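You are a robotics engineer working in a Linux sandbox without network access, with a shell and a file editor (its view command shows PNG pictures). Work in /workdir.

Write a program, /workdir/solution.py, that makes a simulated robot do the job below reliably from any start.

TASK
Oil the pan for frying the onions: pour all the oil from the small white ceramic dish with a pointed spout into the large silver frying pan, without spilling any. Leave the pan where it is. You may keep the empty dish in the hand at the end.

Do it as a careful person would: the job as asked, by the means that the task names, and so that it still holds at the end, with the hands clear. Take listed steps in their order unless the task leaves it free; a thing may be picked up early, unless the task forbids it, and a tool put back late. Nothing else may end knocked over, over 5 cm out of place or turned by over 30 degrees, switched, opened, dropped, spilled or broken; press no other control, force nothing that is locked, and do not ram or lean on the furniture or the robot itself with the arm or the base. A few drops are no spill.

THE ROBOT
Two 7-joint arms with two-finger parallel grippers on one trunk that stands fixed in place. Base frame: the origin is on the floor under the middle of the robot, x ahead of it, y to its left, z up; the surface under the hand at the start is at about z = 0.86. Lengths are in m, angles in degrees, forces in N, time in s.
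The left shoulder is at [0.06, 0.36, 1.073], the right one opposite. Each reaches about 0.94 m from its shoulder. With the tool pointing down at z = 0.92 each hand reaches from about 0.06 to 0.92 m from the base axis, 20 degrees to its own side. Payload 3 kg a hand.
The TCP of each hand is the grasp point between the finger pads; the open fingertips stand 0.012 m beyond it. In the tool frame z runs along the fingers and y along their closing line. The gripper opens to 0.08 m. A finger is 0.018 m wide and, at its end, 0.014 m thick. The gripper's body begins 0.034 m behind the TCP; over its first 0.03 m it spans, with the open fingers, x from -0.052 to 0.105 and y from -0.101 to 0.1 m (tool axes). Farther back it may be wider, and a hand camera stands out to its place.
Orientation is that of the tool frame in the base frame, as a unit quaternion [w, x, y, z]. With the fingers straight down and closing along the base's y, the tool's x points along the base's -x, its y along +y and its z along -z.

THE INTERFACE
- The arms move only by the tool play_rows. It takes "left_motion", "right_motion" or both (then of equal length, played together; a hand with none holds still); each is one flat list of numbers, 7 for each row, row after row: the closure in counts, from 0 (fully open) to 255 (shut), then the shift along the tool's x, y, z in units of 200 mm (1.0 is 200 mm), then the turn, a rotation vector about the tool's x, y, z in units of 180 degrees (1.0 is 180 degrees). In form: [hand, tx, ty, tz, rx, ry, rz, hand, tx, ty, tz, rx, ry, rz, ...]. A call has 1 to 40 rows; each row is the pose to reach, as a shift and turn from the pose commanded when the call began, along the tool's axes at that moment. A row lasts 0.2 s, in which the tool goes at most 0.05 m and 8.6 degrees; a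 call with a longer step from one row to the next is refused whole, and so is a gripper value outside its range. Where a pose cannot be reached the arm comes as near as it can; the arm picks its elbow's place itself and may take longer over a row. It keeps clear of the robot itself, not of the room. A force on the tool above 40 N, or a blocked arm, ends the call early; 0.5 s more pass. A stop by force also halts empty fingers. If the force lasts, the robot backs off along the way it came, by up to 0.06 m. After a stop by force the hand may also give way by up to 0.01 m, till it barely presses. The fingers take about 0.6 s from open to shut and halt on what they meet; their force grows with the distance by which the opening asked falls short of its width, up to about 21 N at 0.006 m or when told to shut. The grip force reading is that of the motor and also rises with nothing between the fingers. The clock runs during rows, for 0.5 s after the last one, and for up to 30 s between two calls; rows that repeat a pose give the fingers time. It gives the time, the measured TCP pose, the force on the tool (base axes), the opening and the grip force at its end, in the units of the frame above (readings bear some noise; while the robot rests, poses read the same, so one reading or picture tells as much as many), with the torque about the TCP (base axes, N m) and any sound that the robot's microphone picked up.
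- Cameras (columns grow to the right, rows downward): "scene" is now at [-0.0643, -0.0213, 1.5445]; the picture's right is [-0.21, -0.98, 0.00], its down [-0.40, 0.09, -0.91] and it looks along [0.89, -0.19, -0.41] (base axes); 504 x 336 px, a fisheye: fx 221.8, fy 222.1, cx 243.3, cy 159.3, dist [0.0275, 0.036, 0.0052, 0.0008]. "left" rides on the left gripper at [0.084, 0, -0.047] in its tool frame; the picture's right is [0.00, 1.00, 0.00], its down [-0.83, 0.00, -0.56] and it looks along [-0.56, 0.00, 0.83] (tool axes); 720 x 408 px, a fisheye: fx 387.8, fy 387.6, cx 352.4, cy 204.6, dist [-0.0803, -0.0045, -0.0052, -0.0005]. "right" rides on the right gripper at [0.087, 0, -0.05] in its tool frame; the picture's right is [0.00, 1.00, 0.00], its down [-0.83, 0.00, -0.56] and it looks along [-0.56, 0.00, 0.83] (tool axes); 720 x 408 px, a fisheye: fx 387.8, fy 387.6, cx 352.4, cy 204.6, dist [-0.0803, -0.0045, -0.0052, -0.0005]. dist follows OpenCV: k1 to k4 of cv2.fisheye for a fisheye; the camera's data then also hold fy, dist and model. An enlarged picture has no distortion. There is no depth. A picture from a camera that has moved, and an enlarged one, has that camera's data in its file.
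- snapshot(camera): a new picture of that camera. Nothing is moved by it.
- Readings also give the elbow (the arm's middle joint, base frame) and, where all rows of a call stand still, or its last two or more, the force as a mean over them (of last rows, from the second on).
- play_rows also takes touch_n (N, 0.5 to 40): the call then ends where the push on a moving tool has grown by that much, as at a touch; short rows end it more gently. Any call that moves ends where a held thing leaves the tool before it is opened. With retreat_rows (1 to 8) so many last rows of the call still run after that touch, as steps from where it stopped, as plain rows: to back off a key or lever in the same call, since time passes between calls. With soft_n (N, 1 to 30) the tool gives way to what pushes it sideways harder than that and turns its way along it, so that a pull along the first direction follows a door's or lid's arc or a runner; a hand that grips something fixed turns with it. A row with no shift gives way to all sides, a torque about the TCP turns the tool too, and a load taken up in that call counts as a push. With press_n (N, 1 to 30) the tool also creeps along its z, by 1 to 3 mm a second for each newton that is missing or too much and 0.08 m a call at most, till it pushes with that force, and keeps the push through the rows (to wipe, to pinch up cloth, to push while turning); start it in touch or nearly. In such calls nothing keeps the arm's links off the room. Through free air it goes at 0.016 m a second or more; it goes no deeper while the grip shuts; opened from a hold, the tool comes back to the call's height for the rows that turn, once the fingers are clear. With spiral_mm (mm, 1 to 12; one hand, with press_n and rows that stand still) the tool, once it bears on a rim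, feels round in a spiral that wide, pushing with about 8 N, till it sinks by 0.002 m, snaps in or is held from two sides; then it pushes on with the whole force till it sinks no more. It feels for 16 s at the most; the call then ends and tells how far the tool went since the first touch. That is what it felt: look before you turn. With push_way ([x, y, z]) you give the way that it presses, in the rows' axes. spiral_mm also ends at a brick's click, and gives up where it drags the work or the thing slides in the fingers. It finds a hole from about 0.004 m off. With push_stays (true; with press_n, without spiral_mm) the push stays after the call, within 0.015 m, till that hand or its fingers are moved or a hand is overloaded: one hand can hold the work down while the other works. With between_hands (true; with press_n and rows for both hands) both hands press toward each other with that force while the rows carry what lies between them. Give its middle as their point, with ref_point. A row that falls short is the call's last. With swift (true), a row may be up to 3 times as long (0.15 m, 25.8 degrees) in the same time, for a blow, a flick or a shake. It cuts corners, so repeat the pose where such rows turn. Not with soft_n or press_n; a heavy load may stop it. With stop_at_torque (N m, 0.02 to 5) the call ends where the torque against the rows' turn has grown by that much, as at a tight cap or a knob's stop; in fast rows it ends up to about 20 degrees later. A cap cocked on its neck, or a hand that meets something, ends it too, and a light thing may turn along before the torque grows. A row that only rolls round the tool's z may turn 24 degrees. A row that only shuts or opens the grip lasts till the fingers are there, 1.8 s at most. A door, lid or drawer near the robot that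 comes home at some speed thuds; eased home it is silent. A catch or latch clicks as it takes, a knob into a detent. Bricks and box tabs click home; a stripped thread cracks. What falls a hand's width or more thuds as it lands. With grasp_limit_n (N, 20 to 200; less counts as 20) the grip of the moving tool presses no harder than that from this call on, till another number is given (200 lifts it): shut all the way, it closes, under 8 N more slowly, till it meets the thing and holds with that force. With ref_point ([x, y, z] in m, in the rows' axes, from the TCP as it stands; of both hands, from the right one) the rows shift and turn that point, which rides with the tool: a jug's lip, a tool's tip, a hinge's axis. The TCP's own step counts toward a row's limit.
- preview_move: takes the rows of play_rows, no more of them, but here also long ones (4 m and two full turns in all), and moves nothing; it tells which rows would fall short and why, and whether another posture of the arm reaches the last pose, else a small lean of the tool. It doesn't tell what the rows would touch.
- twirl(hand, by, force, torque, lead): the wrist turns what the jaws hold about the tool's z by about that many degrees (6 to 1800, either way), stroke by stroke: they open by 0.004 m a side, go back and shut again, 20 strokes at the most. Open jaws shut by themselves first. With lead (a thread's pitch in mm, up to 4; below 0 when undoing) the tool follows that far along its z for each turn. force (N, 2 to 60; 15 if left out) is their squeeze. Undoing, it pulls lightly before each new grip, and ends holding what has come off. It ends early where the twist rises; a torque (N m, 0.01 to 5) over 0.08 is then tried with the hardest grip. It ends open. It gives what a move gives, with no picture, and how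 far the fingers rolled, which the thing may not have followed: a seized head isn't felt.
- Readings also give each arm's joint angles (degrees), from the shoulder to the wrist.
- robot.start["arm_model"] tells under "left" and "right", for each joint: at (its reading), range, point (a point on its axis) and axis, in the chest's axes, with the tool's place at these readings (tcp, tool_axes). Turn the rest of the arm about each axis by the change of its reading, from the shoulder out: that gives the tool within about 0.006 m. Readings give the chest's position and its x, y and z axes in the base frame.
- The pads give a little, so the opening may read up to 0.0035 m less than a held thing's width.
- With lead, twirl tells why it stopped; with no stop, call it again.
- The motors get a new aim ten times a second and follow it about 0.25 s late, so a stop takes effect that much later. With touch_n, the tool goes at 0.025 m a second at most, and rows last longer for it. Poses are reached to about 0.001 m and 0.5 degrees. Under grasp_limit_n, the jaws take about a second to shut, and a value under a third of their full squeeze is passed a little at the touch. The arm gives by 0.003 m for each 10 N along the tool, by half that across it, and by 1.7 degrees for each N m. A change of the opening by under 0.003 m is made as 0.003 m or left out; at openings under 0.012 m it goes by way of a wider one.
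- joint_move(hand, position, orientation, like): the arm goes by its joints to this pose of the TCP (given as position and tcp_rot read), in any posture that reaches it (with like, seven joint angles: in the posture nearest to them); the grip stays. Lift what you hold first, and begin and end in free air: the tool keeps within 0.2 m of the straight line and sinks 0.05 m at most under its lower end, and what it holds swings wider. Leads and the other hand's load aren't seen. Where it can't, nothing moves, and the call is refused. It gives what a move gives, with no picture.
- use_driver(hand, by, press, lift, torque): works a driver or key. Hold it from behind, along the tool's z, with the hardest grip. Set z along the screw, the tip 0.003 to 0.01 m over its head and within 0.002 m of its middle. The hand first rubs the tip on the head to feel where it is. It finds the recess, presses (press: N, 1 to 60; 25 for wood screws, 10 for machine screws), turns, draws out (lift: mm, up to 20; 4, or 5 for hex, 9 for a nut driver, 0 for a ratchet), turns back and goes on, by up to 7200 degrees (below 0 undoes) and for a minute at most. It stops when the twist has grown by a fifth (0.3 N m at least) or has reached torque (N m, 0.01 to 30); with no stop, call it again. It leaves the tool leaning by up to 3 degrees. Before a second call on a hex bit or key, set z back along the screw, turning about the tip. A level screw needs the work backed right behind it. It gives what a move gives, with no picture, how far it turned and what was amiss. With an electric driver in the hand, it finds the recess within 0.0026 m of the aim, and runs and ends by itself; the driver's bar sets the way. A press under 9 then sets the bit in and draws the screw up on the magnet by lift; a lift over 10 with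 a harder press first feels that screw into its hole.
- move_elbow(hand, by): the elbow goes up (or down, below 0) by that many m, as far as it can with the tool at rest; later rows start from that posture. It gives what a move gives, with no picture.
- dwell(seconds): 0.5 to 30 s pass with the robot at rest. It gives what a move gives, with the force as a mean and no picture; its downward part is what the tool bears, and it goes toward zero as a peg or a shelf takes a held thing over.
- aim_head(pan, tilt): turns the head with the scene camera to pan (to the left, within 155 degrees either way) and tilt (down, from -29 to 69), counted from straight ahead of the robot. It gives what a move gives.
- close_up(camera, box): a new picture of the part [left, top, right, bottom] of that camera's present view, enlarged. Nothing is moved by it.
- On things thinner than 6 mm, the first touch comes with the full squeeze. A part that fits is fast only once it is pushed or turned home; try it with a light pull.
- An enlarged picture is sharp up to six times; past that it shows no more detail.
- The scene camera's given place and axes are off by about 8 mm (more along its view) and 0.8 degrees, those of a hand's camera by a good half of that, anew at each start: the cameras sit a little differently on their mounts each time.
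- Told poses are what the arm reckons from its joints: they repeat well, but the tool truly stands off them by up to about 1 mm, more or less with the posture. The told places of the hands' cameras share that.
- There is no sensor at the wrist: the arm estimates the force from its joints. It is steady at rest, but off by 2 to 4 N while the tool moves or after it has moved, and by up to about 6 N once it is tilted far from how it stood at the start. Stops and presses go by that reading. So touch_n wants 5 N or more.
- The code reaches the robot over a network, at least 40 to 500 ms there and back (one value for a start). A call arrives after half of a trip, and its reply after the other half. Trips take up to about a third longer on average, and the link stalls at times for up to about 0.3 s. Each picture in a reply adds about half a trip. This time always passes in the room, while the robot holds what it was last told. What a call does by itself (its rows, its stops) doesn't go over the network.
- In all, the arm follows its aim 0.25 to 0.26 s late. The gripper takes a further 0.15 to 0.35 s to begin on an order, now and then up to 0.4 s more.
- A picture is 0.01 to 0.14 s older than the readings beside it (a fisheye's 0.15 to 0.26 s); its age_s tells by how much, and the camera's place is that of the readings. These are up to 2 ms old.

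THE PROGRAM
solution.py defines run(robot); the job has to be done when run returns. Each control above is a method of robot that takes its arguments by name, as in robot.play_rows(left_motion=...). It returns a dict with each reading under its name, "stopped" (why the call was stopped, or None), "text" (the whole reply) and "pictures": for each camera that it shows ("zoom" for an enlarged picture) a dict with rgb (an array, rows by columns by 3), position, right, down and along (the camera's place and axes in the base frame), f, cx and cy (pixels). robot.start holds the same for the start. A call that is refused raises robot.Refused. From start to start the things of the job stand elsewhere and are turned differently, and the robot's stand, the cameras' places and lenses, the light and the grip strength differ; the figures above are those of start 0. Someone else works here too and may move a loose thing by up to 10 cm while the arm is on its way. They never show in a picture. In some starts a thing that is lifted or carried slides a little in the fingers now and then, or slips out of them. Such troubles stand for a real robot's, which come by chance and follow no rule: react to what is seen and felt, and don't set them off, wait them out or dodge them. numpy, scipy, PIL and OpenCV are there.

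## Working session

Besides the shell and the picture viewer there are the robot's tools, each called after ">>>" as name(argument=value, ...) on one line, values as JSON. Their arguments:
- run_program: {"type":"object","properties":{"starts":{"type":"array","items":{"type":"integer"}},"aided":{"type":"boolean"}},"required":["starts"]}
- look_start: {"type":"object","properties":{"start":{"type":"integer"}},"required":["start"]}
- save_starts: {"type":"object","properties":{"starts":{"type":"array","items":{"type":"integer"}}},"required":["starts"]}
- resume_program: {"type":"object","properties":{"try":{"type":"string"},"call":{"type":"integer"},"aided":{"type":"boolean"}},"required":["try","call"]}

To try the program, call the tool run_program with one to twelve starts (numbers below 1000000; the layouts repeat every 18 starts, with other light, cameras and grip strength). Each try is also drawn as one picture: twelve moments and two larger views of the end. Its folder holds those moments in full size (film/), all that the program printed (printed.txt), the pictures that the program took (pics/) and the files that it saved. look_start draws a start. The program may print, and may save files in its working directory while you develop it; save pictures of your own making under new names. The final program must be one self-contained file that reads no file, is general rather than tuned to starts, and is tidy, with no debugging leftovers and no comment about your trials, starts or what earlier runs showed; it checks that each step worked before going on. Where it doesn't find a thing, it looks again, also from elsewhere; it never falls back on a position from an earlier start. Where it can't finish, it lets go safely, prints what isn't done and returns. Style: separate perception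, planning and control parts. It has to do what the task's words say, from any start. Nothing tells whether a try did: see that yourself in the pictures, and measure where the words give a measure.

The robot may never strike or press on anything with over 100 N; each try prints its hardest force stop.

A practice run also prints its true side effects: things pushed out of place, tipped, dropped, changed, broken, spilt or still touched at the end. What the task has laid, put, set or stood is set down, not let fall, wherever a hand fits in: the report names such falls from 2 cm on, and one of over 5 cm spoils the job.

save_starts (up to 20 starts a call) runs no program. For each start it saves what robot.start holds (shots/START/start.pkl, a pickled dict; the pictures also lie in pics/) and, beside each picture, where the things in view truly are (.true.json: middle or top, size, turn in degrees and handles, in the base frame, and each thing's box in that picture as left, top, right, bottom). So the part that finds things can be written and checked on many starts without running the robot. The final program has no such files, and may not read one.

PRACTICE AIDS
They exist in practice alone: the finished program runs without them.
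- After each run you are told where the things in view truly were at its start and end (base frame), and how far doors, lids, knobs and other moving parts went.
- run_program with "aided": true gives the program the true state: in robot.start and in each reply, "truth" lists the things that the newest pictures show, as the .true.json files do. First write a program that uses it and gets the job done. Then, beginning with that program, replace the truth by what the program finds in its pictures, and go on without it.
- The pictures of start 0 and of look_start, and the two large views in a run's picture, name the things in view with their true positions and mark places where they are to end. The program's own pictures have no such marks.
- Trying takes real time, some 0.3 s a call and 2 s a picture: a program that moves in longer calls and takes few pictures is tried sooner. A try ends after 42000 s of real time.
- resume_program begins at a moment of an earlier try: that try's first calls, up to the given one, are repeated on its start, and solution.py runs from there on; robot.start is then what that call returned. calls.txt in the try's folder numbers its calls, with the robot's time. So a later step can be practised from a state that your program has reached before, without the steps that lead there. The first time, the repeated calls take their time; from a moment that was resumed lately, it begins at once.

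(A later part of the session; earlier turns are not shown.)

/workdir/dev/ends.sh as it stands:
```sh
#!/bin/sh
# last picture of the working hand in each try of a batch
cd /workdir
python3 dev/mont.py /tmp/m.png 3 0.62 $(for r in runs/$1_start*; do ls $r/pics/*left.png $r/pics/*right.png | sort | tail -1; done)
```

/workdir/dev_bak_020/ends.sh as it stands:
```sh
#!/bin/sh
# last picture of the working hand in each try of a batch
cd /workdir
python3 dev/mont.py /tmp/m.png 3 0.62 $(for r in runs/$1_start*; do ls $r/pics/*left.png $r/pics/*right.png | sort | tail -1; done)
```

View /tmp/m2.png

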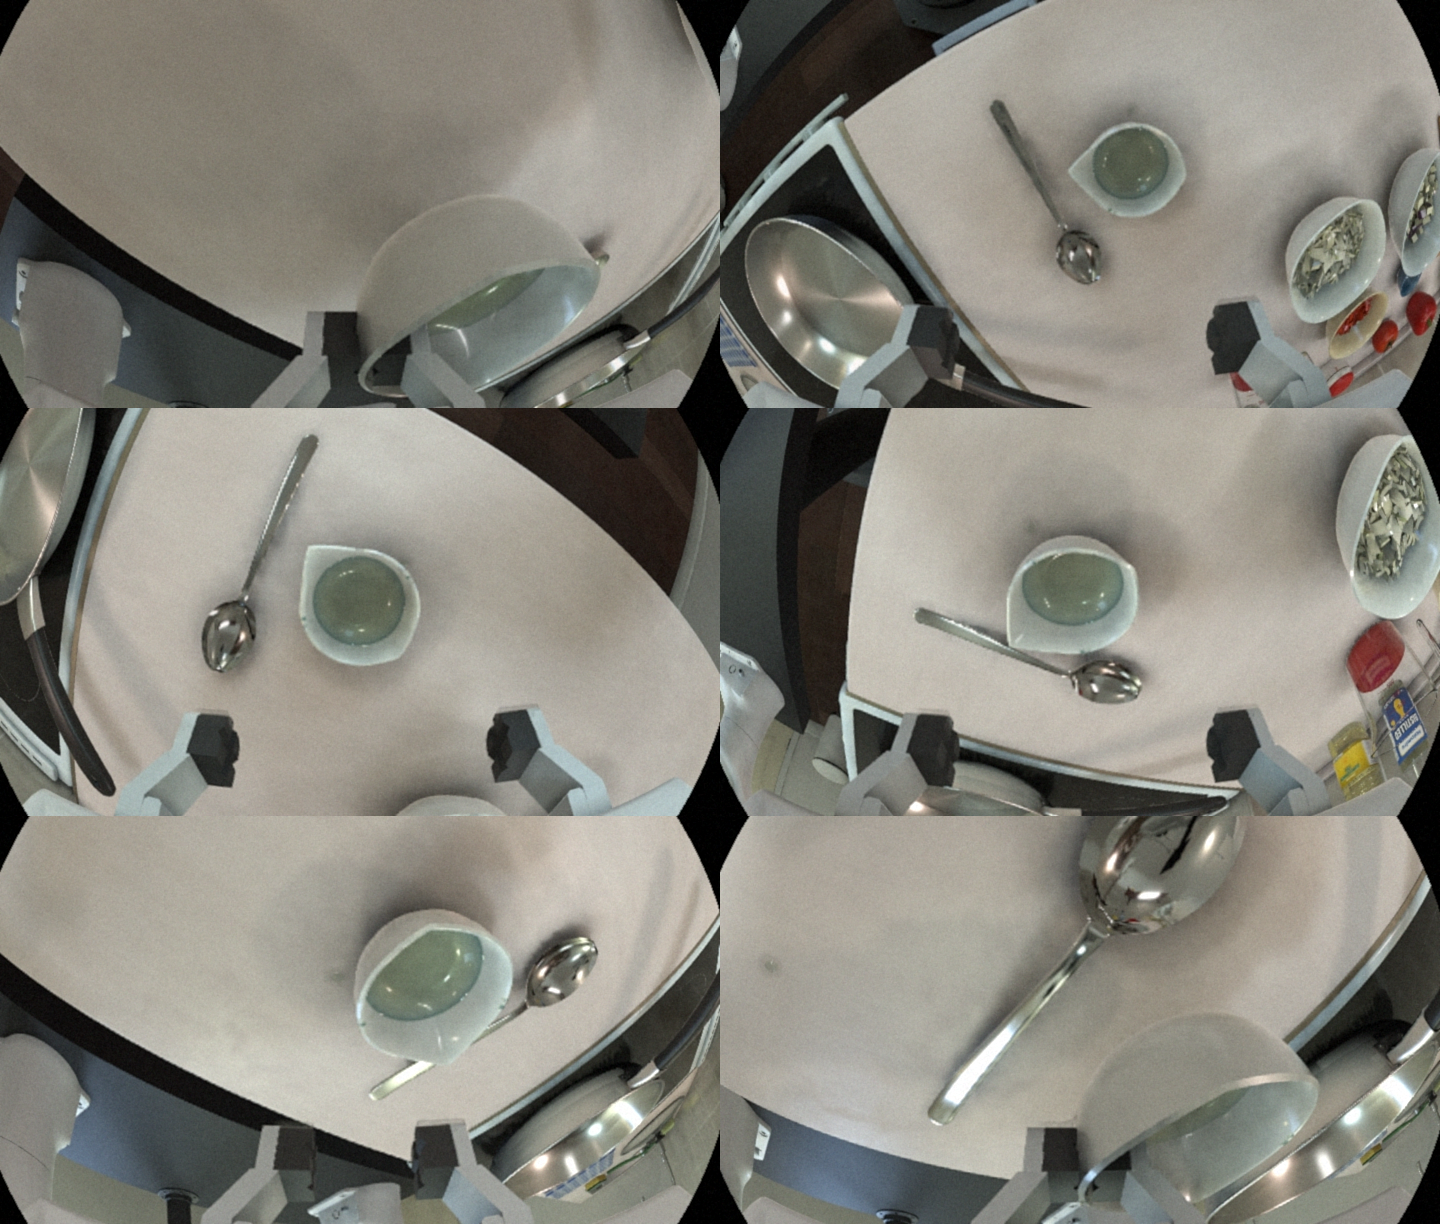

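View /tmp/ends021.png

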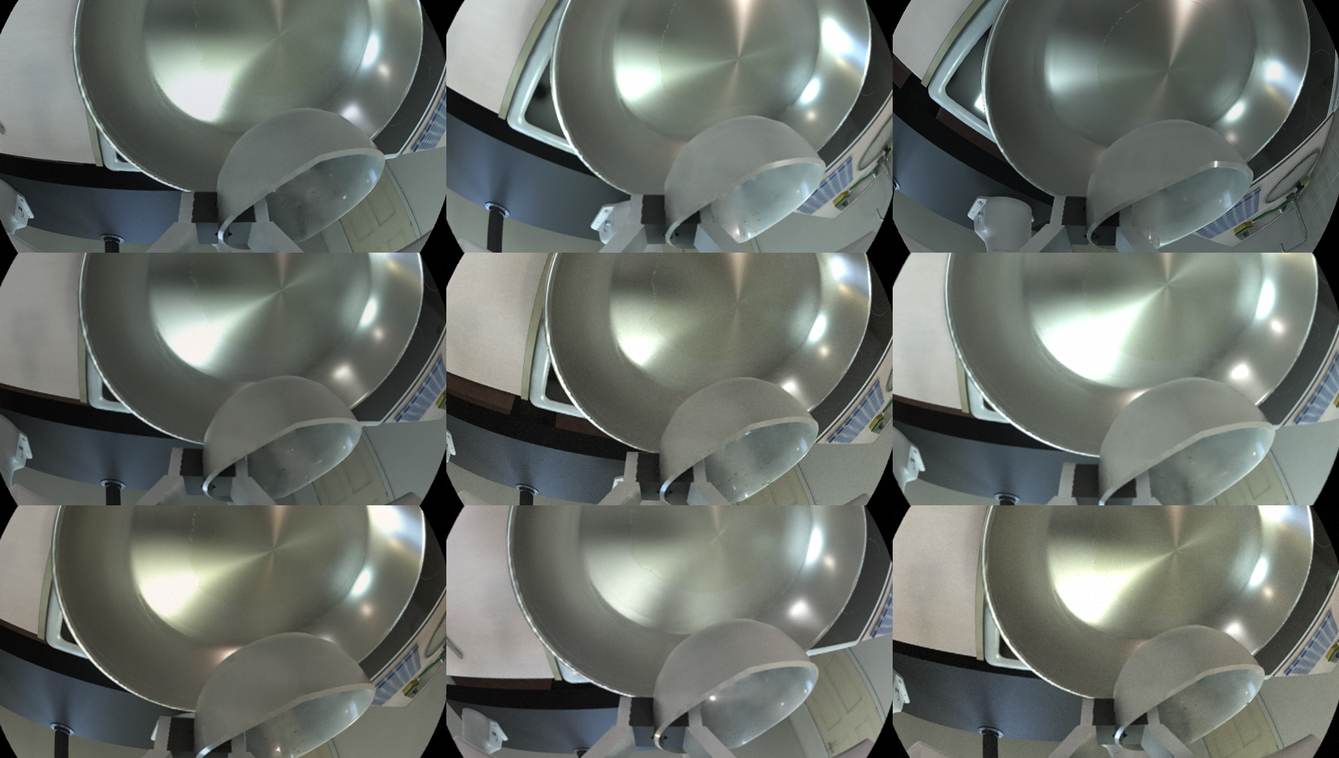

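>>> run_program(starts=[1017,1018,1019,1020,1021,1022,1023,1024,1025])

```text
start 1017: the program ran to its end; ended at 131 s after 70 calls; force stops 0; side effects: none; picture: runs/022_start1017/film.png
truly, at the start (base frame, m): oil dish middle [0.503, 0.295, 0.88], turned -8.0 degrees; frying pan middle [0.639, -0.107, 0.905], turned 50.0 degrees; hood filter flap middle [0.684, -0.332, 1.551], turned to 0.2 degrees (shut 0.0, open 80.0); tablespoon middle [0.527, 0.166, 0.869], turned 31.0 degrees; onion bowl middle [0.735, 0.395, 0.895], turned -78.0 degrees; hood light button middle [0.503, -0.448, 1.607], slid to -0.0 (shut 0.0, open 0.004)
truly, at the end (base frame, m): oil dish middle [0.529, -0.151, 0.981], turned -146.0 degrees; frying pan middle [0.639, -0.107, 0.905], turned 50.0 degrees; oven temperature knob middle [0.382, -0.107, 0.811], turned to 0.0 degrees (shut 0.0, open 250.0); oven mode knob middle [0.382, -0.222, 0.811], turned to 0.0 degrees (shut 0.0, open 120.0); front left ring knob middle [0.382, -0.338, 0.811], turned to 270.0 degrees (shut 270.0, open 0.0); tablespoon middle [0.527, 0.166, 0.869], turned 31.0 degrees; top narrow drawer middle [0.6, 0.13, 0.735], slid to 0.0 (shut 0.0, open 0.38); back left ring knob middle [0.382, -0.41, 0.811], turned to 270.0 degrees (shut 270.0, open 0.0); back right ring knob middle [0.382, -0.482, 0.811], turned to 270.0 degrees (shut 270.0, open 0.0); front right ring knob middle [0.382, -0.554, 0.811], turned to 270.0 degrees (shut 270.0, open 0.0); hood filter flap middle [0.684, -0.332, 1.551], turned to 0.2 degrees (shut 0.0, open 80.0); hood light button middle [0.503, -0.448, 1.607], slid to -0.0 (shut 0.0, open 0.004); hood fan button middle [0.503, -0.55, 1.607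], slid to -0.0 (shut 0.0, open 0.004)
truly, parts that move: hood filter flap turns from 0 (shut) to 80 (open) degrees: 0.2 at the start, 0.2 to 0.2 on the way, 0.2 at the end; hood light button slides from 0 (shut) to 4 (open) mm: -0 at the start, -0 to -0 on the way, -0 at the end; back right ring knob turns from 270 (shut) to 0 (open) degrees: 270 at the start, 270 to 270 on the way, 270 at the end; back left ring knob turns from 270 (shut) to 0 (open) degrees: 270 at the start, 270 to 270 on the way, 270 at the end; front right ring knob turns from 270 (shut) to 0 (open) degrees: 270 at the start, 270 to 270 on the way, 270 at the end; front left ring knob turns from 270 (shut) to 0 (open) degrees: 270 at the start, 270 to 270 on the way, 270 at the end; oven mode knob turns from 0 (shut) to 120 (open) degrees: 0 at the start, 0 to 0 on the way, 0 at the end; hood fan button slides from 0 (shut) to 4 (open) mm: -0 at the start, -0 to -0 on the way, -0 at the end
Starting again: the dish slid in the fingers and was set down for a better grip.
Done: the oil is in the pan, and the empty dish is in the left hand.

start 1018: the program ran to its end; ended at 79 s after 42 calls; force stops 0; side effects: none; picture: runs/022_start1018/film.png
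truly, at the start (base frame, m): oil dish middle [0.51, 0.373, 0.88], turned -173.0 degrees; frying pan middle [0.639, -0.107, 0.905], turned 50.0 degrees; hood filter flap middle [0.684, -0.332, 1.551], turned to 0.2 degrees (shut 0.0, open 80.0); tablespoon middle [0.527, 0.166, 0.869], turned 31.0 degrees
truly, at the end (base frame, m): oil dish middle [0.531, -0.157, 0.982], turned -151.0 degrees; frying pan middle [0.639, -0.107, 0.905], turned 50.0 degrees; oven temperature knob middle [0.382, -0.107, 0.811], turned to 0.0 degrees (shut 0.0, open 250.0); oven mode knob middle [0.382, -0.222, 0.811], turned to 0.0 degrees (shut 0.0, open 120.0); front left ring knob middle [0.382, -0.338, 0.811], turned to 270.0 degrees (shut 270.0, open 0.0); tablespoon middle [0.527, 0.166, 0.869], turned 31.0 degrees; back left ring knob middle [0.382, -0.41, 0.811], turned to 270.0 degrees (shut 270.0, open 0.0); top narrow drawer middle [0.6, 0.13, 0.735], slid to 0.0 (shut 0.0, open 0.38); back right ring knob middle [0.382, -0.482, 0.811], turned to 270.0 degrees (shut 270.0, open 0.0); front right ring knob middle [0.382, -0.554, 0.811], turned to 270.0 degrees (shut 270.0, open 0.0); hood filter flap middle [0.684, -0.332, 1.551], turned to 0.2 degrees (shut 0.0, open 80.0); hood light button middle [0.503, -0.448, 1.607], slid to -0.0 (shut 0.0, open 0.004); hood fan button middle [0.503, -0.55, 1.607], slid to -0.0 (shut 0.0, open 0.004)
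truly, parts that move: hood filter flap turns from 0 (shut) to 80 (open) degrees: 0.2 at the start, 0.2 to 0.2 on the way, 0.2 at the end; back right ring knob turns from 270 (shut) to 0 (open) degrees: 270 at the start, 270 to 270 on the way, 270 at the end; back left ring knob turns from 270 (shut) to 0 (open) degrees: 270 at the start, 270 to 270 on the way, 270 at the end; front right ring knob turns from 270 (shut) to 0 (open) degrees: 270 at the start, 270 to 270 on the way, 270 at the end; front left ring knob turns from 270 (shut) to 0 (open) degrees: 270 at the start, 270 to 270 on the way, 270 at the end; oven mode knob turns from 0 (shut) to 120 (open) degrees: 0 at the start, 0 to 0 on the way, 0 at the end; hood light button slides from 0 (shut) to 4 (open) mm: -0 at the start, -0 to -0 on the way, -0 at the end; hood fan button slides from 0 (shut) to 4 (open) mm: -0 at the start, -0 to -0 on the way, -0 at the end
Done: the oil is in the pan, and the empty dish is in the left hand.

start 1019: the program ran to its end; ended at 73 s after 42 calls; force stops 0; side effects: none; picture: runs/022_start1019/film.png
truly, at the start (base frame, m): oil dish middle [0.558, 0.385, 0.88], turned -62.0 degrees; frying pan middle [0.689, -0.057, 0.905], turned 50.0 degrees; tablespoon middle [0.577, 0.216, 0.869], turned 31.0 degrees; hood filter flap middle [0.734, -0.282, 1.551], turned to 0.2 degrees (shut 0.0, open 80.0)
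truly, at the end (base frame, m): oil dish middle [0.589, -0.107, 0.98], turned -135.0 degrees; frying pan middle [0.689, -0.057, 0.905], turned 50.0 degrees; oven temperature knob middle [0.432, -0.057, 0.811], turned to 0.0 degrees (shut 0.0, open 250.0); oven mode knob middle [0.432, -0.172, 0.811], turned to 0.0 degrees (shut 0.0, open 120.0); front left ring knob middle [0.432, -0.288, 0.811], turned to 270.0 degrees (shut 270.0, open 0.0); tablespoon middle [0.577, 0.216, 0.869], turned 31.0 degrees; back left ring knob middle [0.432, -0.36, 0.811], turned to 270.0 degrees (shut 270.0, open 0.0); top narrow drawer middle [0.65, 0.181, 0.735], slid to 0.0 (shut 0.0, open 0.38); hood filter flap middle [0.734, -0.282, 1.551], turned to 0.2 degrees (shut 0.0, open 80.0); back right ring knob middle [0.432, -0.432, 0.811], turned to 270.0 degrees (shut 270.0, open 0.0); front right ring knob middle [0.432, -0.504, 0.811], turned to 270.0 degrees (shut 270.0, open 0.0); hood light button middle [0.553, -0.398, 1.607], slid to -0.0 (shut 0.0, open 0.004)
truly, parts that move: hood filter flap turns from 0 (shut) to 80 (open) degrees: 0.2 at the start, 0.2 to 0.2 on the way, 0.2 at the end; back right ring knob turns from 270 (shut) to 0 (open) degrees: 270 at the start, 270 to 270 on the way, 270 at the end; front right ring knob turns from 270 (shut) to 0 (open) degrees: 270 at the start, 270 to 270 on the way, 270 at the end; back left ring knob turns from 270 (shut) to 0 (open) degrees: 270 at the start, 270 to 270 on the way, 270 at the end; front left ring knob turns from 270 (shut) to 0 (open) degrees: 270 at the start, 270 to 270 on the way, 270 at the end; hood light button slides from 0 (shut) to 4 (open) mm: -0 at the start, -0 to -0 on the way, -0 at the end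; top narrow drawer slides from 0 (shut) to 380 (open) mm: 0 at the start, 0 to 0 on the way, 0 at the end; second narrow drawer slides from 0 (shut) to 380 (open) mm: 0 at the start, 0 to 0 on the way, 0 at the end
Done: the oil is in the pan, and the empty dish is in the left hand.

start 1020: the program ran to its end; ended at 74 s after 42 calls; force stops 0; side effects: none; picture: runs/022_start1020/film.png
truly, at the start (base frame, m): oil dish middle [0.501, 0.38, 0.88], turned 154.0 degrees; frying pan middle [0.639, -0.157, 0.905], turned 50.0 degrees; onion bowl middle [0.735, 0.345, 0.895], turned -78.0 degrees; tablespoon middle [0.527, 0.116, 0.869], turned 31.0 degrees; aubergine bowl middle [0.75, 0.535, 0.903], turned -90.0 degrees; tomato jug middle [0.905, 0.245, 0.92], turned 75.0 degrees; pepper bowl middle [0.895, 0.4, 0.89], turned -60.0 degrees
truly, at the end (base frame, m): oil dish middle [0.542, -0.192, 0.981], turned -146.0 degrees; frying pan middle [0.639, -0.157, 0.905], turned 50.0 degrees; oven temperature knob middle [0.382, -0.157, 0.811], turned to 0.0 degrees (shut 0.0, open 250.0); oven mode knob middle [0.382, -0.272, 0.811], turned to 0.0 degrees (shut 0.0, open 120.0); front left ring knob middle [0.382, -0.388, 0.811], turned to 270.0 degrees (shut 270.0, open 0.0); tablespoon middle [0.527, 0.116, 0.869], turned 31.0 degrees; back left ring knob middle [0.382, -0.46, 0.811], turned to 270.0 degrees (shut 270.0, open 0.0); top narrow drawer middle [0.6, 0.08, 0.735], slid to 0.0 (shut 0.0, open 0.38); back right ring knob middle [0.382, -0.532, 0.811], turned to 270.0 degrees (shut 270.0, open 0.0); front right ring knob middle [0.382, -0.604, 0.811], turned to 270.0 degrees (shut 270.0, open 0.0); hood filter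 flap middle [0.684, -0.382, 1.551], turned to 0.2 degrees (shut 0.0, open 80.0); hood light button middle [0.503, -0.498, 1.607], slid to -0.0 (shut 0.0, open 0.004); hood fan button middle [0.503, -0.6, 1.607], slid to -0.0 (shut 0.0, open 0.004)
truly, parts that move: back left ring knob turns from 270 (shut) to 0 (open) degrees: 270 at the start, 270 to 270 on the way, 270 at the end; front left ring knob turns from 270 (shut) to 0 (open) degrees: 270 at the start, 270 to 270 on the way, 270 at the end; back right ring knob turns from 270 (shut) to 0 (open) degrees: 270 at the start, 270 to 270 on the way, 270 at the end; front right ring knob turns from 270 (shut) to 0 (open) degrees: 270 at the start, 270 to 270 on the way, 270 at the end; oven mode knob turns from 0 (shut) to 120 (open) degrees: 0 at the start, 0 to 0 on the way, 0 at the end; hood light button slides from 0 (shut) to 4 (open) mm: -0 at the start, -0 to -0 on the way, -0 at the end; hood filter flap turns from 0 (shut) to 80 (open) degrees: 0.2 at the start, 0.2 to 0.2 on the way, 0.2 at the end; hood fan button slides from 0 (shut) to 4 (open) mm: -0 at the start, -0 to -0 on the way, -0 at the end
Done: the oil is in the pan, and the empty dish is in the left hand.

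start 1021: the program ran to its end; ended at 65 s after 42 calls; force stops 0; side effects: none; picture: runs/022_start1021/film.png
truly, at the start (base frame, m): oil dish middle [0.579, 0.462, 0.88], turned -36.0 degrees; frying pan middle [0.689, -0.107, 0.905], turned 50.0 degrees; tablespoon middle [0.577, 0.166, 0.869], turned 31.0 degrees; oven temperature knob middle [0.432, -0.107, 0.811], turned to 0.0 degrees (shut 0.0, open 250.0); oven mode knob middle [0.432, -0.222, 0.811], turned to 0.0 degrees (shut 0.0, open 120.0)
truly, at the end (base frame, m): oil dish middle [0.58, -0.156, 0.982], turned -143.0 degrees; frying pan middle [0.689, -0.107, 0.905], turned 50.0 degrees; oven temperature knob middle [0.432, -0.107, 0.811], turned to 0.0 degrees (shut 0.0, open 250.0); oven mode knob middle [0.432, -0.222, 0.811], turned to 0.0 degrees (shut 0.0, open 120.0); front left ring knob middle [0.432, -0.338, 0.811], turned to 270.0 degrees (shut 270.0, open 0.0); tablespoon middle [0.577, 0.166, 0.869], turned 31.0 degrees; back left ring knob middle [0.432, -0.41, 0.811], turned to 270.0 degrees (shut 270.0, open 0.0); top narrow drawer middle [0.65, 0.13, 0.735], slid to 0.0 (shut 0.0, open 0.38); back right ring knob middle [0.432, -0.482, 0.811], turned to 270.0 degrees (shut 270.0, open 0.0); front right ring knob middle [0.432, -0.554, 0.811], turned to 270.0 degrees (shut 270.0, open 0.0); hood filter flap middle [0.734, -0.332, 1.551], turned to 0.2 degrees (shut 0.0, open 80.0); hood fan button middle [0.553, -0.55, 1.607], slid to -0.0 (shut 0.0, open 0.004); hood light button middle [0.553, -0.448, 1.607], slid to -0.0 (shut 0.0, open 0.004)
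truly, parts that move: oven temperature knob turns from 0 (shut) to 250 (open) degrees: 0 at the start, 0 to 0 on the way, 0 at the end; oven mode knob turns from 0 (shut) to 120 (open) degrees: 0 at the start, 0 to 0 on the way, 0 at the end; back right ring knob turns from 270 (shut) to 0 (open) degrees: 270 at the start, 270 to 270 on the way, 270 at the end; back left ring knob turns from 270 (shut) to 0 (open) degrees: 270 at the start, 270 to 270 on the way, 270 at the end; front right ring knob turns from 270 (shut) to 0 (open) degrees: 270 at the start, 270 to 270 on the way, 270 at the end; front left ring knob turns from 270 (shut) to 0 (open) degrees: 270 at the start, 270 to 270 on the way, 270 at the end; hood filter flap turns from 0 (shut) to 80 (open) degrees: 0.2 at the start, 0.2 to 0.2 on the way, 0.2 at the end; hood fan button slides from 0 (shut) to 4 (open) mm: -0 at the start, -0 to -0 on the way, -0 at the end
Done: the oil is in the pan, and the empty dish is in the left hand.

start 1022: the program ran to its end; ended at 60 s after 42 calls; force stops 0; side effects: none; picture: runs/022_start1022/film.png
truly, at the start (base frame, m): oil dish middle [0.491, 0.48, 0.88], turned 29.0 degrees; frying pan middle [0.689, -0.057, 0.905], turned 50.0 degrees; oven temperature knob middle [0.432, -0.057, 0.811], turned to 0.0 degrees (shut 0.0, open 250.0); oven mode knob middle [0.432, -0.172, 0.811], turned to 0.0 degrees (shut 0.0, open 120.0)
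truly, at the end (base frame, m): oil dish middle [0.583, -0.107, 0.981], turned -125.0 degrees; frying pan middle [0.689, -0.057, 0.905], turned 50.0 degrees; oven temperature knob middle [0.432, -0.057, 0.811], turned to 0.0 degrees (shut 0.0, open 250.0); oven mode knob middle [0.432, -0.172, 0.811], turned to 0.0 degrees (shut 0.0, open 120.0); front left ring knob middle [0.432, -0.288, 0.811], turned to 270.0 degrees (shut 270.0, open 0.0); tablespoon middle [0.577, 0.216, 0.869], turned 31.0 degrees; back left ring knob middle [0.432, -0.36, 0.811], turned to 270.0 degrees (shut 270.0, open 0.0); top narrow drawer middle [0.65, 0.18, 0.735], slid to 0.0 (shut 0.0, open 0.38); back right ring knob middle [0.432, -0.432, 0.811], turned to 270.0 degrees (shut 270.0, open 0.0); hood filter flap middle [0.734, -0.282, 1.551], turned to 0.2 degrees (shut 0.0, open 80.0); front right ring knob middle [0.432, -0.504, 0.811], turned to 270.0 degrees (shut 270.0, open 0.0); hood light button middle [0.553, -0.398, 1.607], slid to -0.0 (shut 0.0, open 0.004); hood fan button middle [0.553, -0.5, 1.607], slid to -0.0 (shut 0.0, open 0.004)
truly, parts that move: oven temperature knob turns from 0 (shut) to 250 (open) degrees: 0 at the start, 0 to 0 on the way, 0 at the end; oven mode knob turns from 0 (shut) to 120 (open) degrees: 0 at the start, 0 to 0 on the way, 0 at the end; back right ring knob turns from 270 (shut) to 0 (open) degrees: 270 at the start, 270 to 270 on the way, 270 at the end; front right ring knob turns from 270 (shut) to 0 (open) degrees: 270 at the start, 270 to 270 on the way, 270 at the end; back left ring knob turns from 270 (shut) to 0 (open) degrees: 270 at the start, 270 to 270 on the way, 270 at the end; front left ring knob turns from 270 (shut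) to 0 (open) degrees: 270 at the start, 270 to 270 on the way, 270 at the end; hood filter flap turns from 0 (shut) to 80 (open) degrees: 0.2 at the start, 0.2 to 0.2 on the way, 0.2 at the end; hood light button slides from 0 (shut) to 4 (open) mm: -0 at the start, -0 to -0 on the way, -0 at the end
Done: the oil is in the pan, and the empty dish is in the left hand.

start 1023: the program ran to its end; ended at 60 s after 42 calls; force stops 0; side effects: none; picture: runs/022_start1023/film.png
truly, at the start (base frame, m): oil dish middle [0.457, 0.333, 0.88], turned 34.0 degrees; frying pan middle [0.589, -0.107, 0.905], turned 50.0 degrees; hood filter flap middle [0.634, -0.332, 1.551], turned to 0.2 degrees (shut 0.0, open 80.0); tablespoon middle [0.477, 0.166, 0.869], turned 31.0 degrees; onion bowl middle [0.685, 0.395, 0.895], turned -78.0 degrees
truly, at the end (base frame, m): oil dish middle [0.484, -0.158, 0.982], turned -136.0 degrees; frying pan middle [0.589, -0.107, 0.905], turned 50.0 degrees; oven temperature knob middle [0.332, -0.107, 0.811], turned to 0.0 degrees (shut 0.0, open 250.0); oven mode knob middle [0.332, -0.222, 0.811], turned to 0.0 degrees (shut 0.0, open 120.0); front left ring knob middle [0.332, -0.338, 0.811], turned to 270.0 degrees (shut 270.0, open 0.0); tablespoon middle [0.477, 0.166, 0.869], turned 31.0 degrees; back left ring knob middle [0.332, -0.41, 0.811], turned to 270.0 degrees (shut 270.0, open 0.0); top narrow drawer middle [0.55, 0.13, 0.735], slid to 0.0 (shut 0.0, open 0.38); back right ring knob middle [0.332, -0.482, 0.811], turned to 270.0 degrees (shut 270.0, open 0.0); front right ring knob middle [0.332, -0.554, 0.811], turned to 270.0 degrees (shut 270.0, open 0.0); hood filter flap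 middle [0.634, -0.332, 1.551], turned to 0.2 degrees (shut 0.0, open 80.0); hood fan button middle [0.453, -0.55, 1.607], slid to -0.0 (shut 0.0, open 0.004); hood light button middle [0.453, -0.448, 1.607], slid to -0.0 (shut 0.0, open 0.004)
truly, parts that move: hood filter flap turns from 0 (shut) to 80 (open) degrees: 0.2 at the start, 0.2 to 0.2 on the way, 0.2 at the end; back right ring knob turns from 270 (shut) to 0 (open) degrees: 270 at the start, 270 to 270 on the way, 270 at the end; back left ring knob turns from 270 (shut) to 0 (open) degrees: 270 at the start, 270 to 270 on the way, 270 at the end; front right ring knob turns from 270 (shut) to 0 (open) degrees: 270 at the start, 270 to 270 on the way, 270 at the end; front left ring knob turns from 270 (shut) to 0 (open) degrees: 270 at the start, 270 to 270 on the way, 270 at the end; hood light button slides from 0 (shut) to 4 (open) mm: -0 at the start, -0 to -0 on the way, -0 at the end; oven mode knob turns from 0 (shut) to 120 (open) degrees: 0 at the start, 0 to 0 on the way, 0 at the end; hood fan button slides from 0 (shut) to 4 (open) mm: -0 at the start, -0 to -0 on the way, -0 at the end
Done: the oil is in the pan, and the empty dish is in the left hand.

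start 1024: the program ran to its end; ended at 60 s after 42 calls; force stops 0; side effects: none; picture: runs/022_start1024/film.png
truly, at the start (base frame, m): oil dish middle [0.478, 0.389, 0.88], turned 21.0 degrees; frying pan middle [0.639, -0.057, 0.905], turned 50.0 degrees
truly, at the end (base frame, m): oil dish middle [0.528, -0.102, 0.98], turned -131.0 degrees; frying pan middle [0.639, -0.057, 0.905], turned 50.0 degrees; oven temperature knob middle [0.382, -0.057, 0.811], turned to 0.0 degrees (shut 0.0, open 250.0); oven mode knob middle [0.382, -0.172, 0.811], turned to 0.0 degrees (shut 0.0, open 120.0); front left ring knob middle [0.382, -0.288, 0.811], turned to 270.0 degrees (shut 270.0, open 0.0); tablespoon middle [0.527, 0.216, 0.869], turned 31.0 degrees; back left ring knob middle [0.382, -0.36, 0.811], turned to 270.0 degrees (shut 270.0, open 0.0); top narrow drawer middle [0.6, 0.18, 0.735], slid to 0.0 (shut 0.0, open 0.38); hood filter flap middle [0.684, -0.282, 1.551], turned to 0.2 degrees (shut 0.0, open 80.0); back right ring knob middle [0.382, -0.432, 0.811], turned to 270.0 degrees (shut 270.0, open 0.0); front right ring knob middle [0.382, -0.504, 0.811], turned to 270.0 degrees (shut 270.0, open 0.0); hood light button middle [0.503, -0.398, 1.607], slid to -0.0 (shut 0.0, open 0.004); hood fan button middle [0.503, -0.5, 1.607], slid to -0.0 (shut 0.0, open 0.004)
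truly, parts that move: back right ring knob turns from 270 (shut) to 0 (open) degrees: 270 at the start, 270 to 270 on the way, 270 at the end; front right ring knob turns from 270 (shut) to 0 (open) degrees: 270 at the start, 270 to 270 on the way, 270 at the end; back left ring knob turns from 270 (shut) to 0 (open) degrees: 270 at the start, 270 to 270 on the way, 270 at the end; front left ring knob turns from 270 (shut) to 0 (open) degrees: 270 at the start, 270 to 270 on the way, 270 at the end; hood light button slides from 0 (shut) to 4 (open) mm: -0 at the start, -0 to -0 on the way, -0 at the end; hood fan button slides from 0 (shut) to 4 (open) mm: -0 at the start, -0 to -0 on the way, -0 at the end; hood filter flap turns from 0 (shut) to 80 (open) degrees: 0.2 at the start, 0.2 to 0.2 on the way, 0.2 at the end; top narrow drawer slides from 0 (shut) to 380 (open) mm: 0 at the start, 0 to 0 on the way, 0 at the end
Done: the oil is in the pan, and the empty dish is in the left hand.

start 1025: the program ran to its end; ended at 78 s after 42 calls; force stops 0; side effects: none; picture: runs/022_start1025/film.png
truly, at the start (base frame, m): oil dish middle [0.6, 0.338, 0.88], turned 167.0 degrees; frying pan middle [0.689, -0.107, 0.905], turned 50.0 degrees; onion bowl middle [0.785, 0.395, 0.895], turned -78.0 degrees; tablespoon middle [0.577, 0.166, 0.869], turned 31.0 degrees; oven temperature knob middle [0.432, -0.107, 0.811], turned to 0.0 degrees (shut 0.0, open 250.0); oven mode knob middle [0.432, -0.222, 0.811], turned to 0.0 degrees (shut 0.0, open 120.0); aubergine bowl middle [0.8, 0.585, 0.903], turned -90.0 degrees
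truly, at the end (base frame, m): oil dish middle [0.595, -0.168, 0.98], turned -146.0 degrees; frying pan middle [0.689, -0.107, 0.905], turned 50.0 degrees; oven temperature knob middle [0.432, -0.107, 0.811], turned to 0.0 degrees (shut 0.0, open 250.0); oven mode knob middle [0.432, -0.222, 0.811], turned to 0.0 degrees (shut 0.0, open 120.0); front left ring knob middle [0.432, -0.338, 0.811], turned to 270.0 degrees (shut 270.0, open 0.0); back left ring knob middle [0.432, -0.41, 0.811], turned to 270.0 degrees (shut 270.0, open 0.0); tablespoon middle [0.577, 0.166, 0.869], turned 31.0 degrees; top narrow drawer middle [0.65, 0.13, 0.735], slid to 0.0 (shut 0.0, open 0.38); back right ring knob middle [0.432, -0.482, 0.811], turned to 270.0 degrees (shut 270.0, open 0.0); front right ring knob middle [0.432, -0.554, 0.811], turned to 270.0 degrees (shut 270.0, open 0.0); hood filter flap middle [0.734, -0.332, 1.551], turned to 0.2 degrees (shut 0.0, open 80.0); hood light button middle [0.553, -0.448, 1.607], slid to -0.0 (shut 0.0, open 0.004); hood fan button middle [0.553, -0.55, 1.607], slid to -0.0 (shut 0.0, open 0.004)
truly, parts that move: oven temperature knob turns from 0 (shut) to 250 (open) degrees: 0 at the start, 0 to 0 on the way, 0 at the end; oven mode knob turns from 0 (shut) to 120 (open) degrees: 0 at the start, 0 to 0 on the way, 0 at the end; back right ring knob turns from 270 (shut) to 0 (open) degrees: 270 at the start, 270 to 270 on the way, 270 at the end; back left ring knob turns from 270 (shut) to 0 (open) degrees: 270 at the start, 270 to 270 on the way, 270 at the end; front right ring knob turns from 270 (shut) to 0 (open) degrees: 270 at the start, 270 to 270 on the way, 270 at the end; front left ring knob turns from 270 (shut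) to 0 (open) degrees: 270 at the start, 270 to 270 on the way, 270 at the end; hood filter flap turns from 0 (shut) to 80 (open) degrees: 0.2 at the start, 0.2 to 0.2 on the way, 0.2 at the end; hood light button slides from 0 (shut) to 4 (open) mm: -0 at the start, -0 to -0 on the way, -0 at the end
Done: the oil is in the pan, and the empty dish is in the left hand.
```

```bash
cd /workdir && sh dev/ends.sh 022 && cp /tmp/m.png /tmp/ends022.png; for r in runs/021_* runs/022_*; do cmp -s $r/solution.py solution.py || echo "differs $r"; done; ls runs/022_start1017/pics | tail -8; cat dev/mont.py
```

```text
082_left.json
082_left.png
085_left.json
085_left.png
087_left.json
087_left.png
090_left.json
090_left.png
import sys,pickle
from PIL import Image
out,cols,sc=sys.argv[1],int(sys.argv[2]),float(sys.argv[3]); ims=[]
for f in sys.argv[4:]:
    if f.endswith('.pkl'):
        r=pickle.load(open(f,'rb')); ims.append(Image.fromarray(list(r['pictures'].values())[0]['rgb']))
    else: ims.append(Image.open(f).convert('RGB'))
w=max(i.size[0] for i in ims); h=max(i.size[1] for i in ims)
im=Image.new('RGB',(w*cols,h*((len(ims)+cols-1)//cols)))
for i,x in enumerate(ims): im.paste(x,((i%cols)*w,(i//cols)*h))
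im.resize((int(im.size[0]*sc),int(im.size[1]*sc)),Image.LANCZOS).save(out)
```

View /tmp/ends022.png

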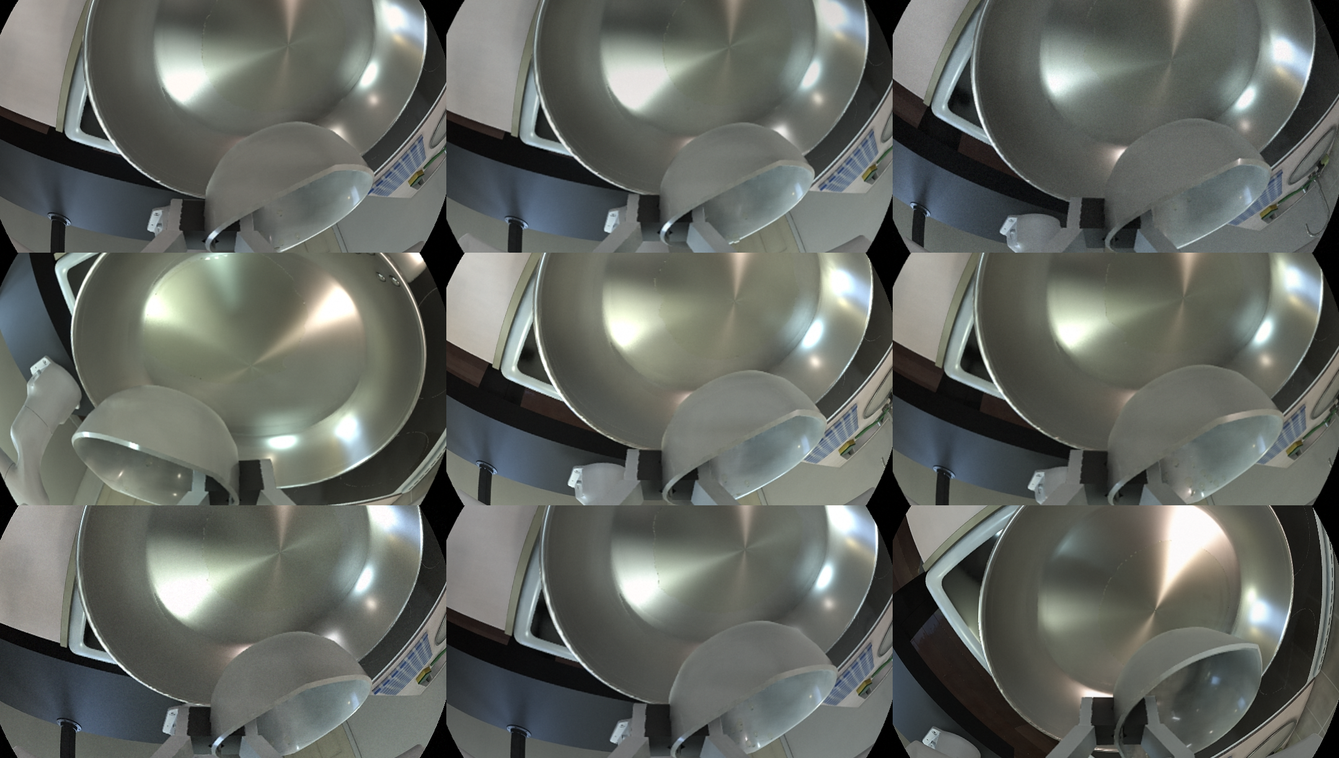

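View /workdir/runs/022_start1017/film.png

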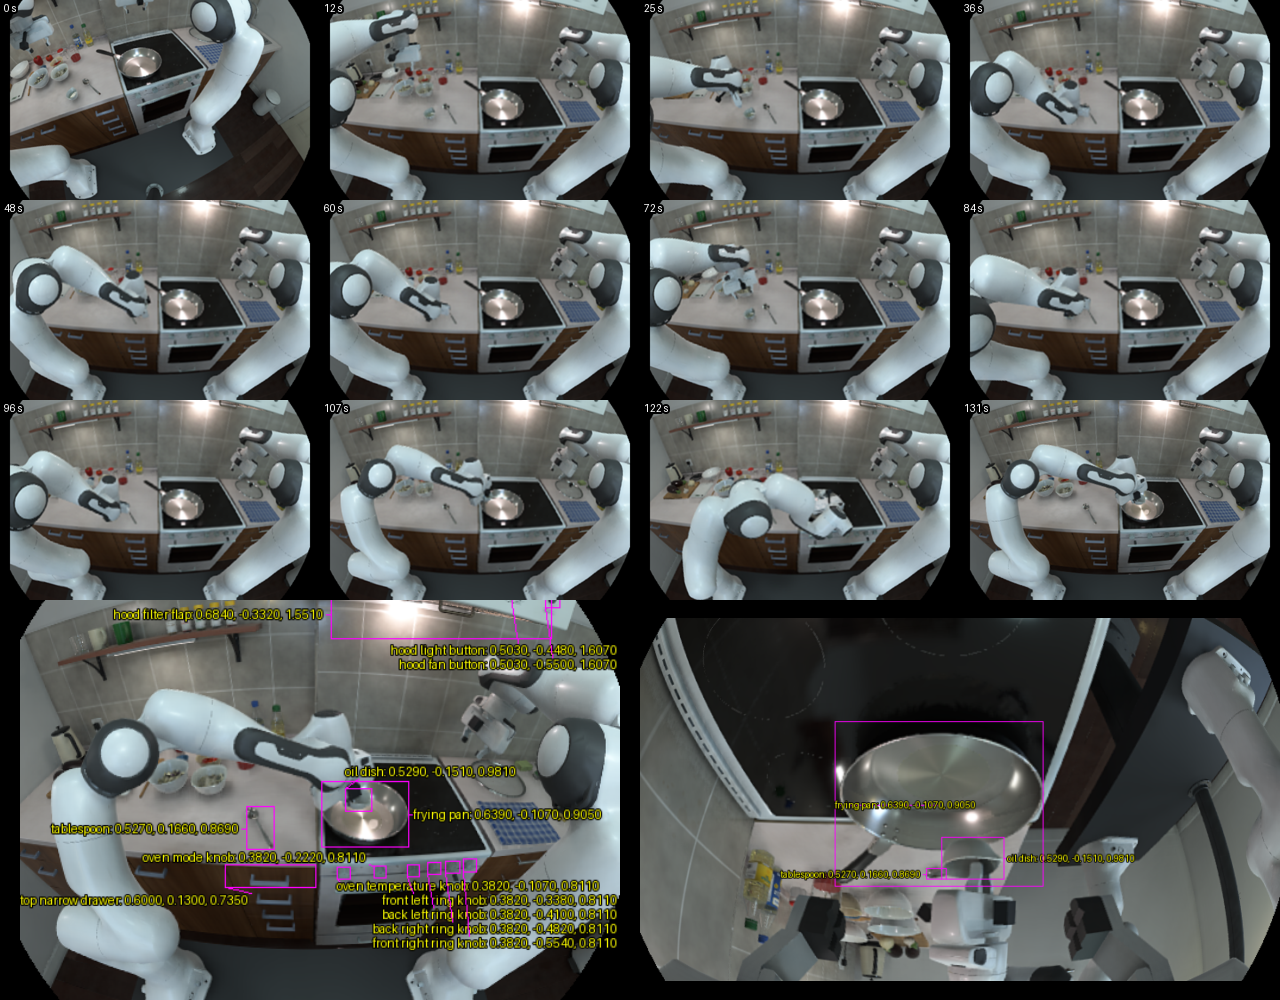

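```bash
cd /workdir && f=""; for s in 1020 1025; do l=$(ls runs/022_start$s/pics/*left.png | sort | tail -4); f="$f $(echo "$l" | sed -n '1p;2p;3p')"; done; echo $f; python3 dev/mont.py /tmp/m3.png 3 0.72 $f
```

```text
runs/022_start1020/pics/043_left.png runs/022_start1020/pics/046_left.png runs/022_start1020/pics/048_left.png runs/022_start1025/pics/044_left.png runs/022_start1025/pics/047_left.png runs/022_start1025/pics/049_left.png
```

View /tmp/m3.png

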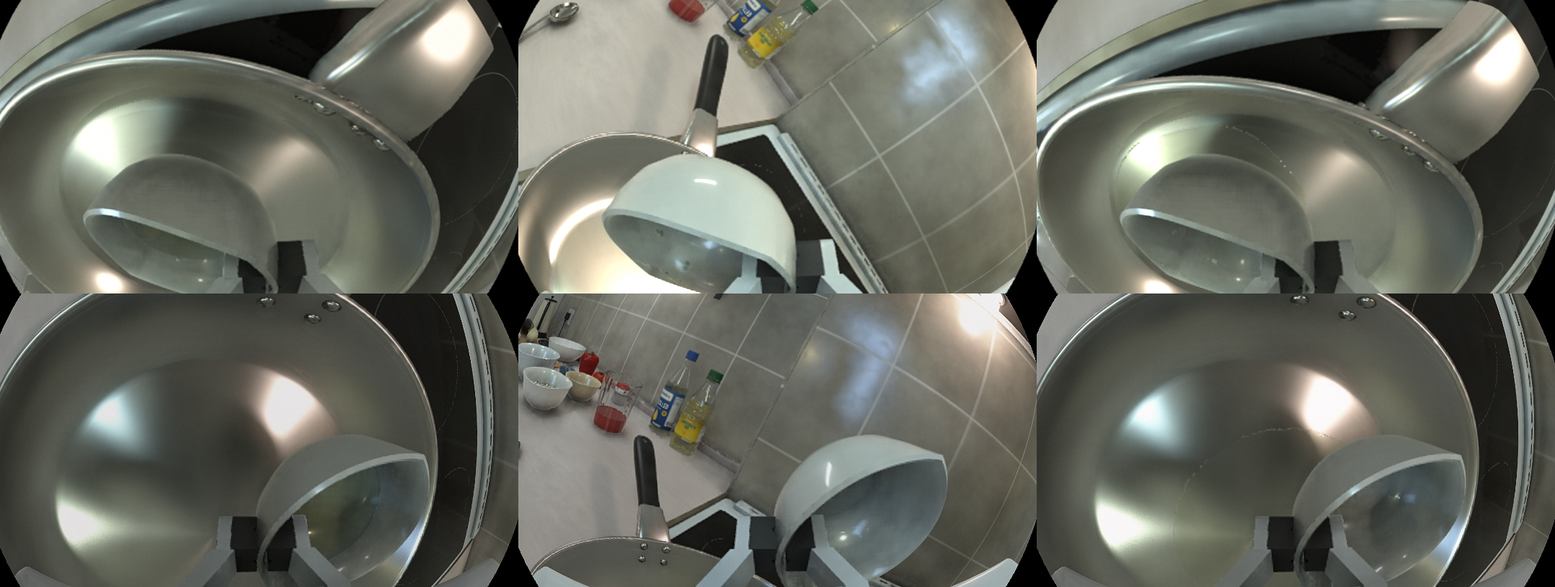

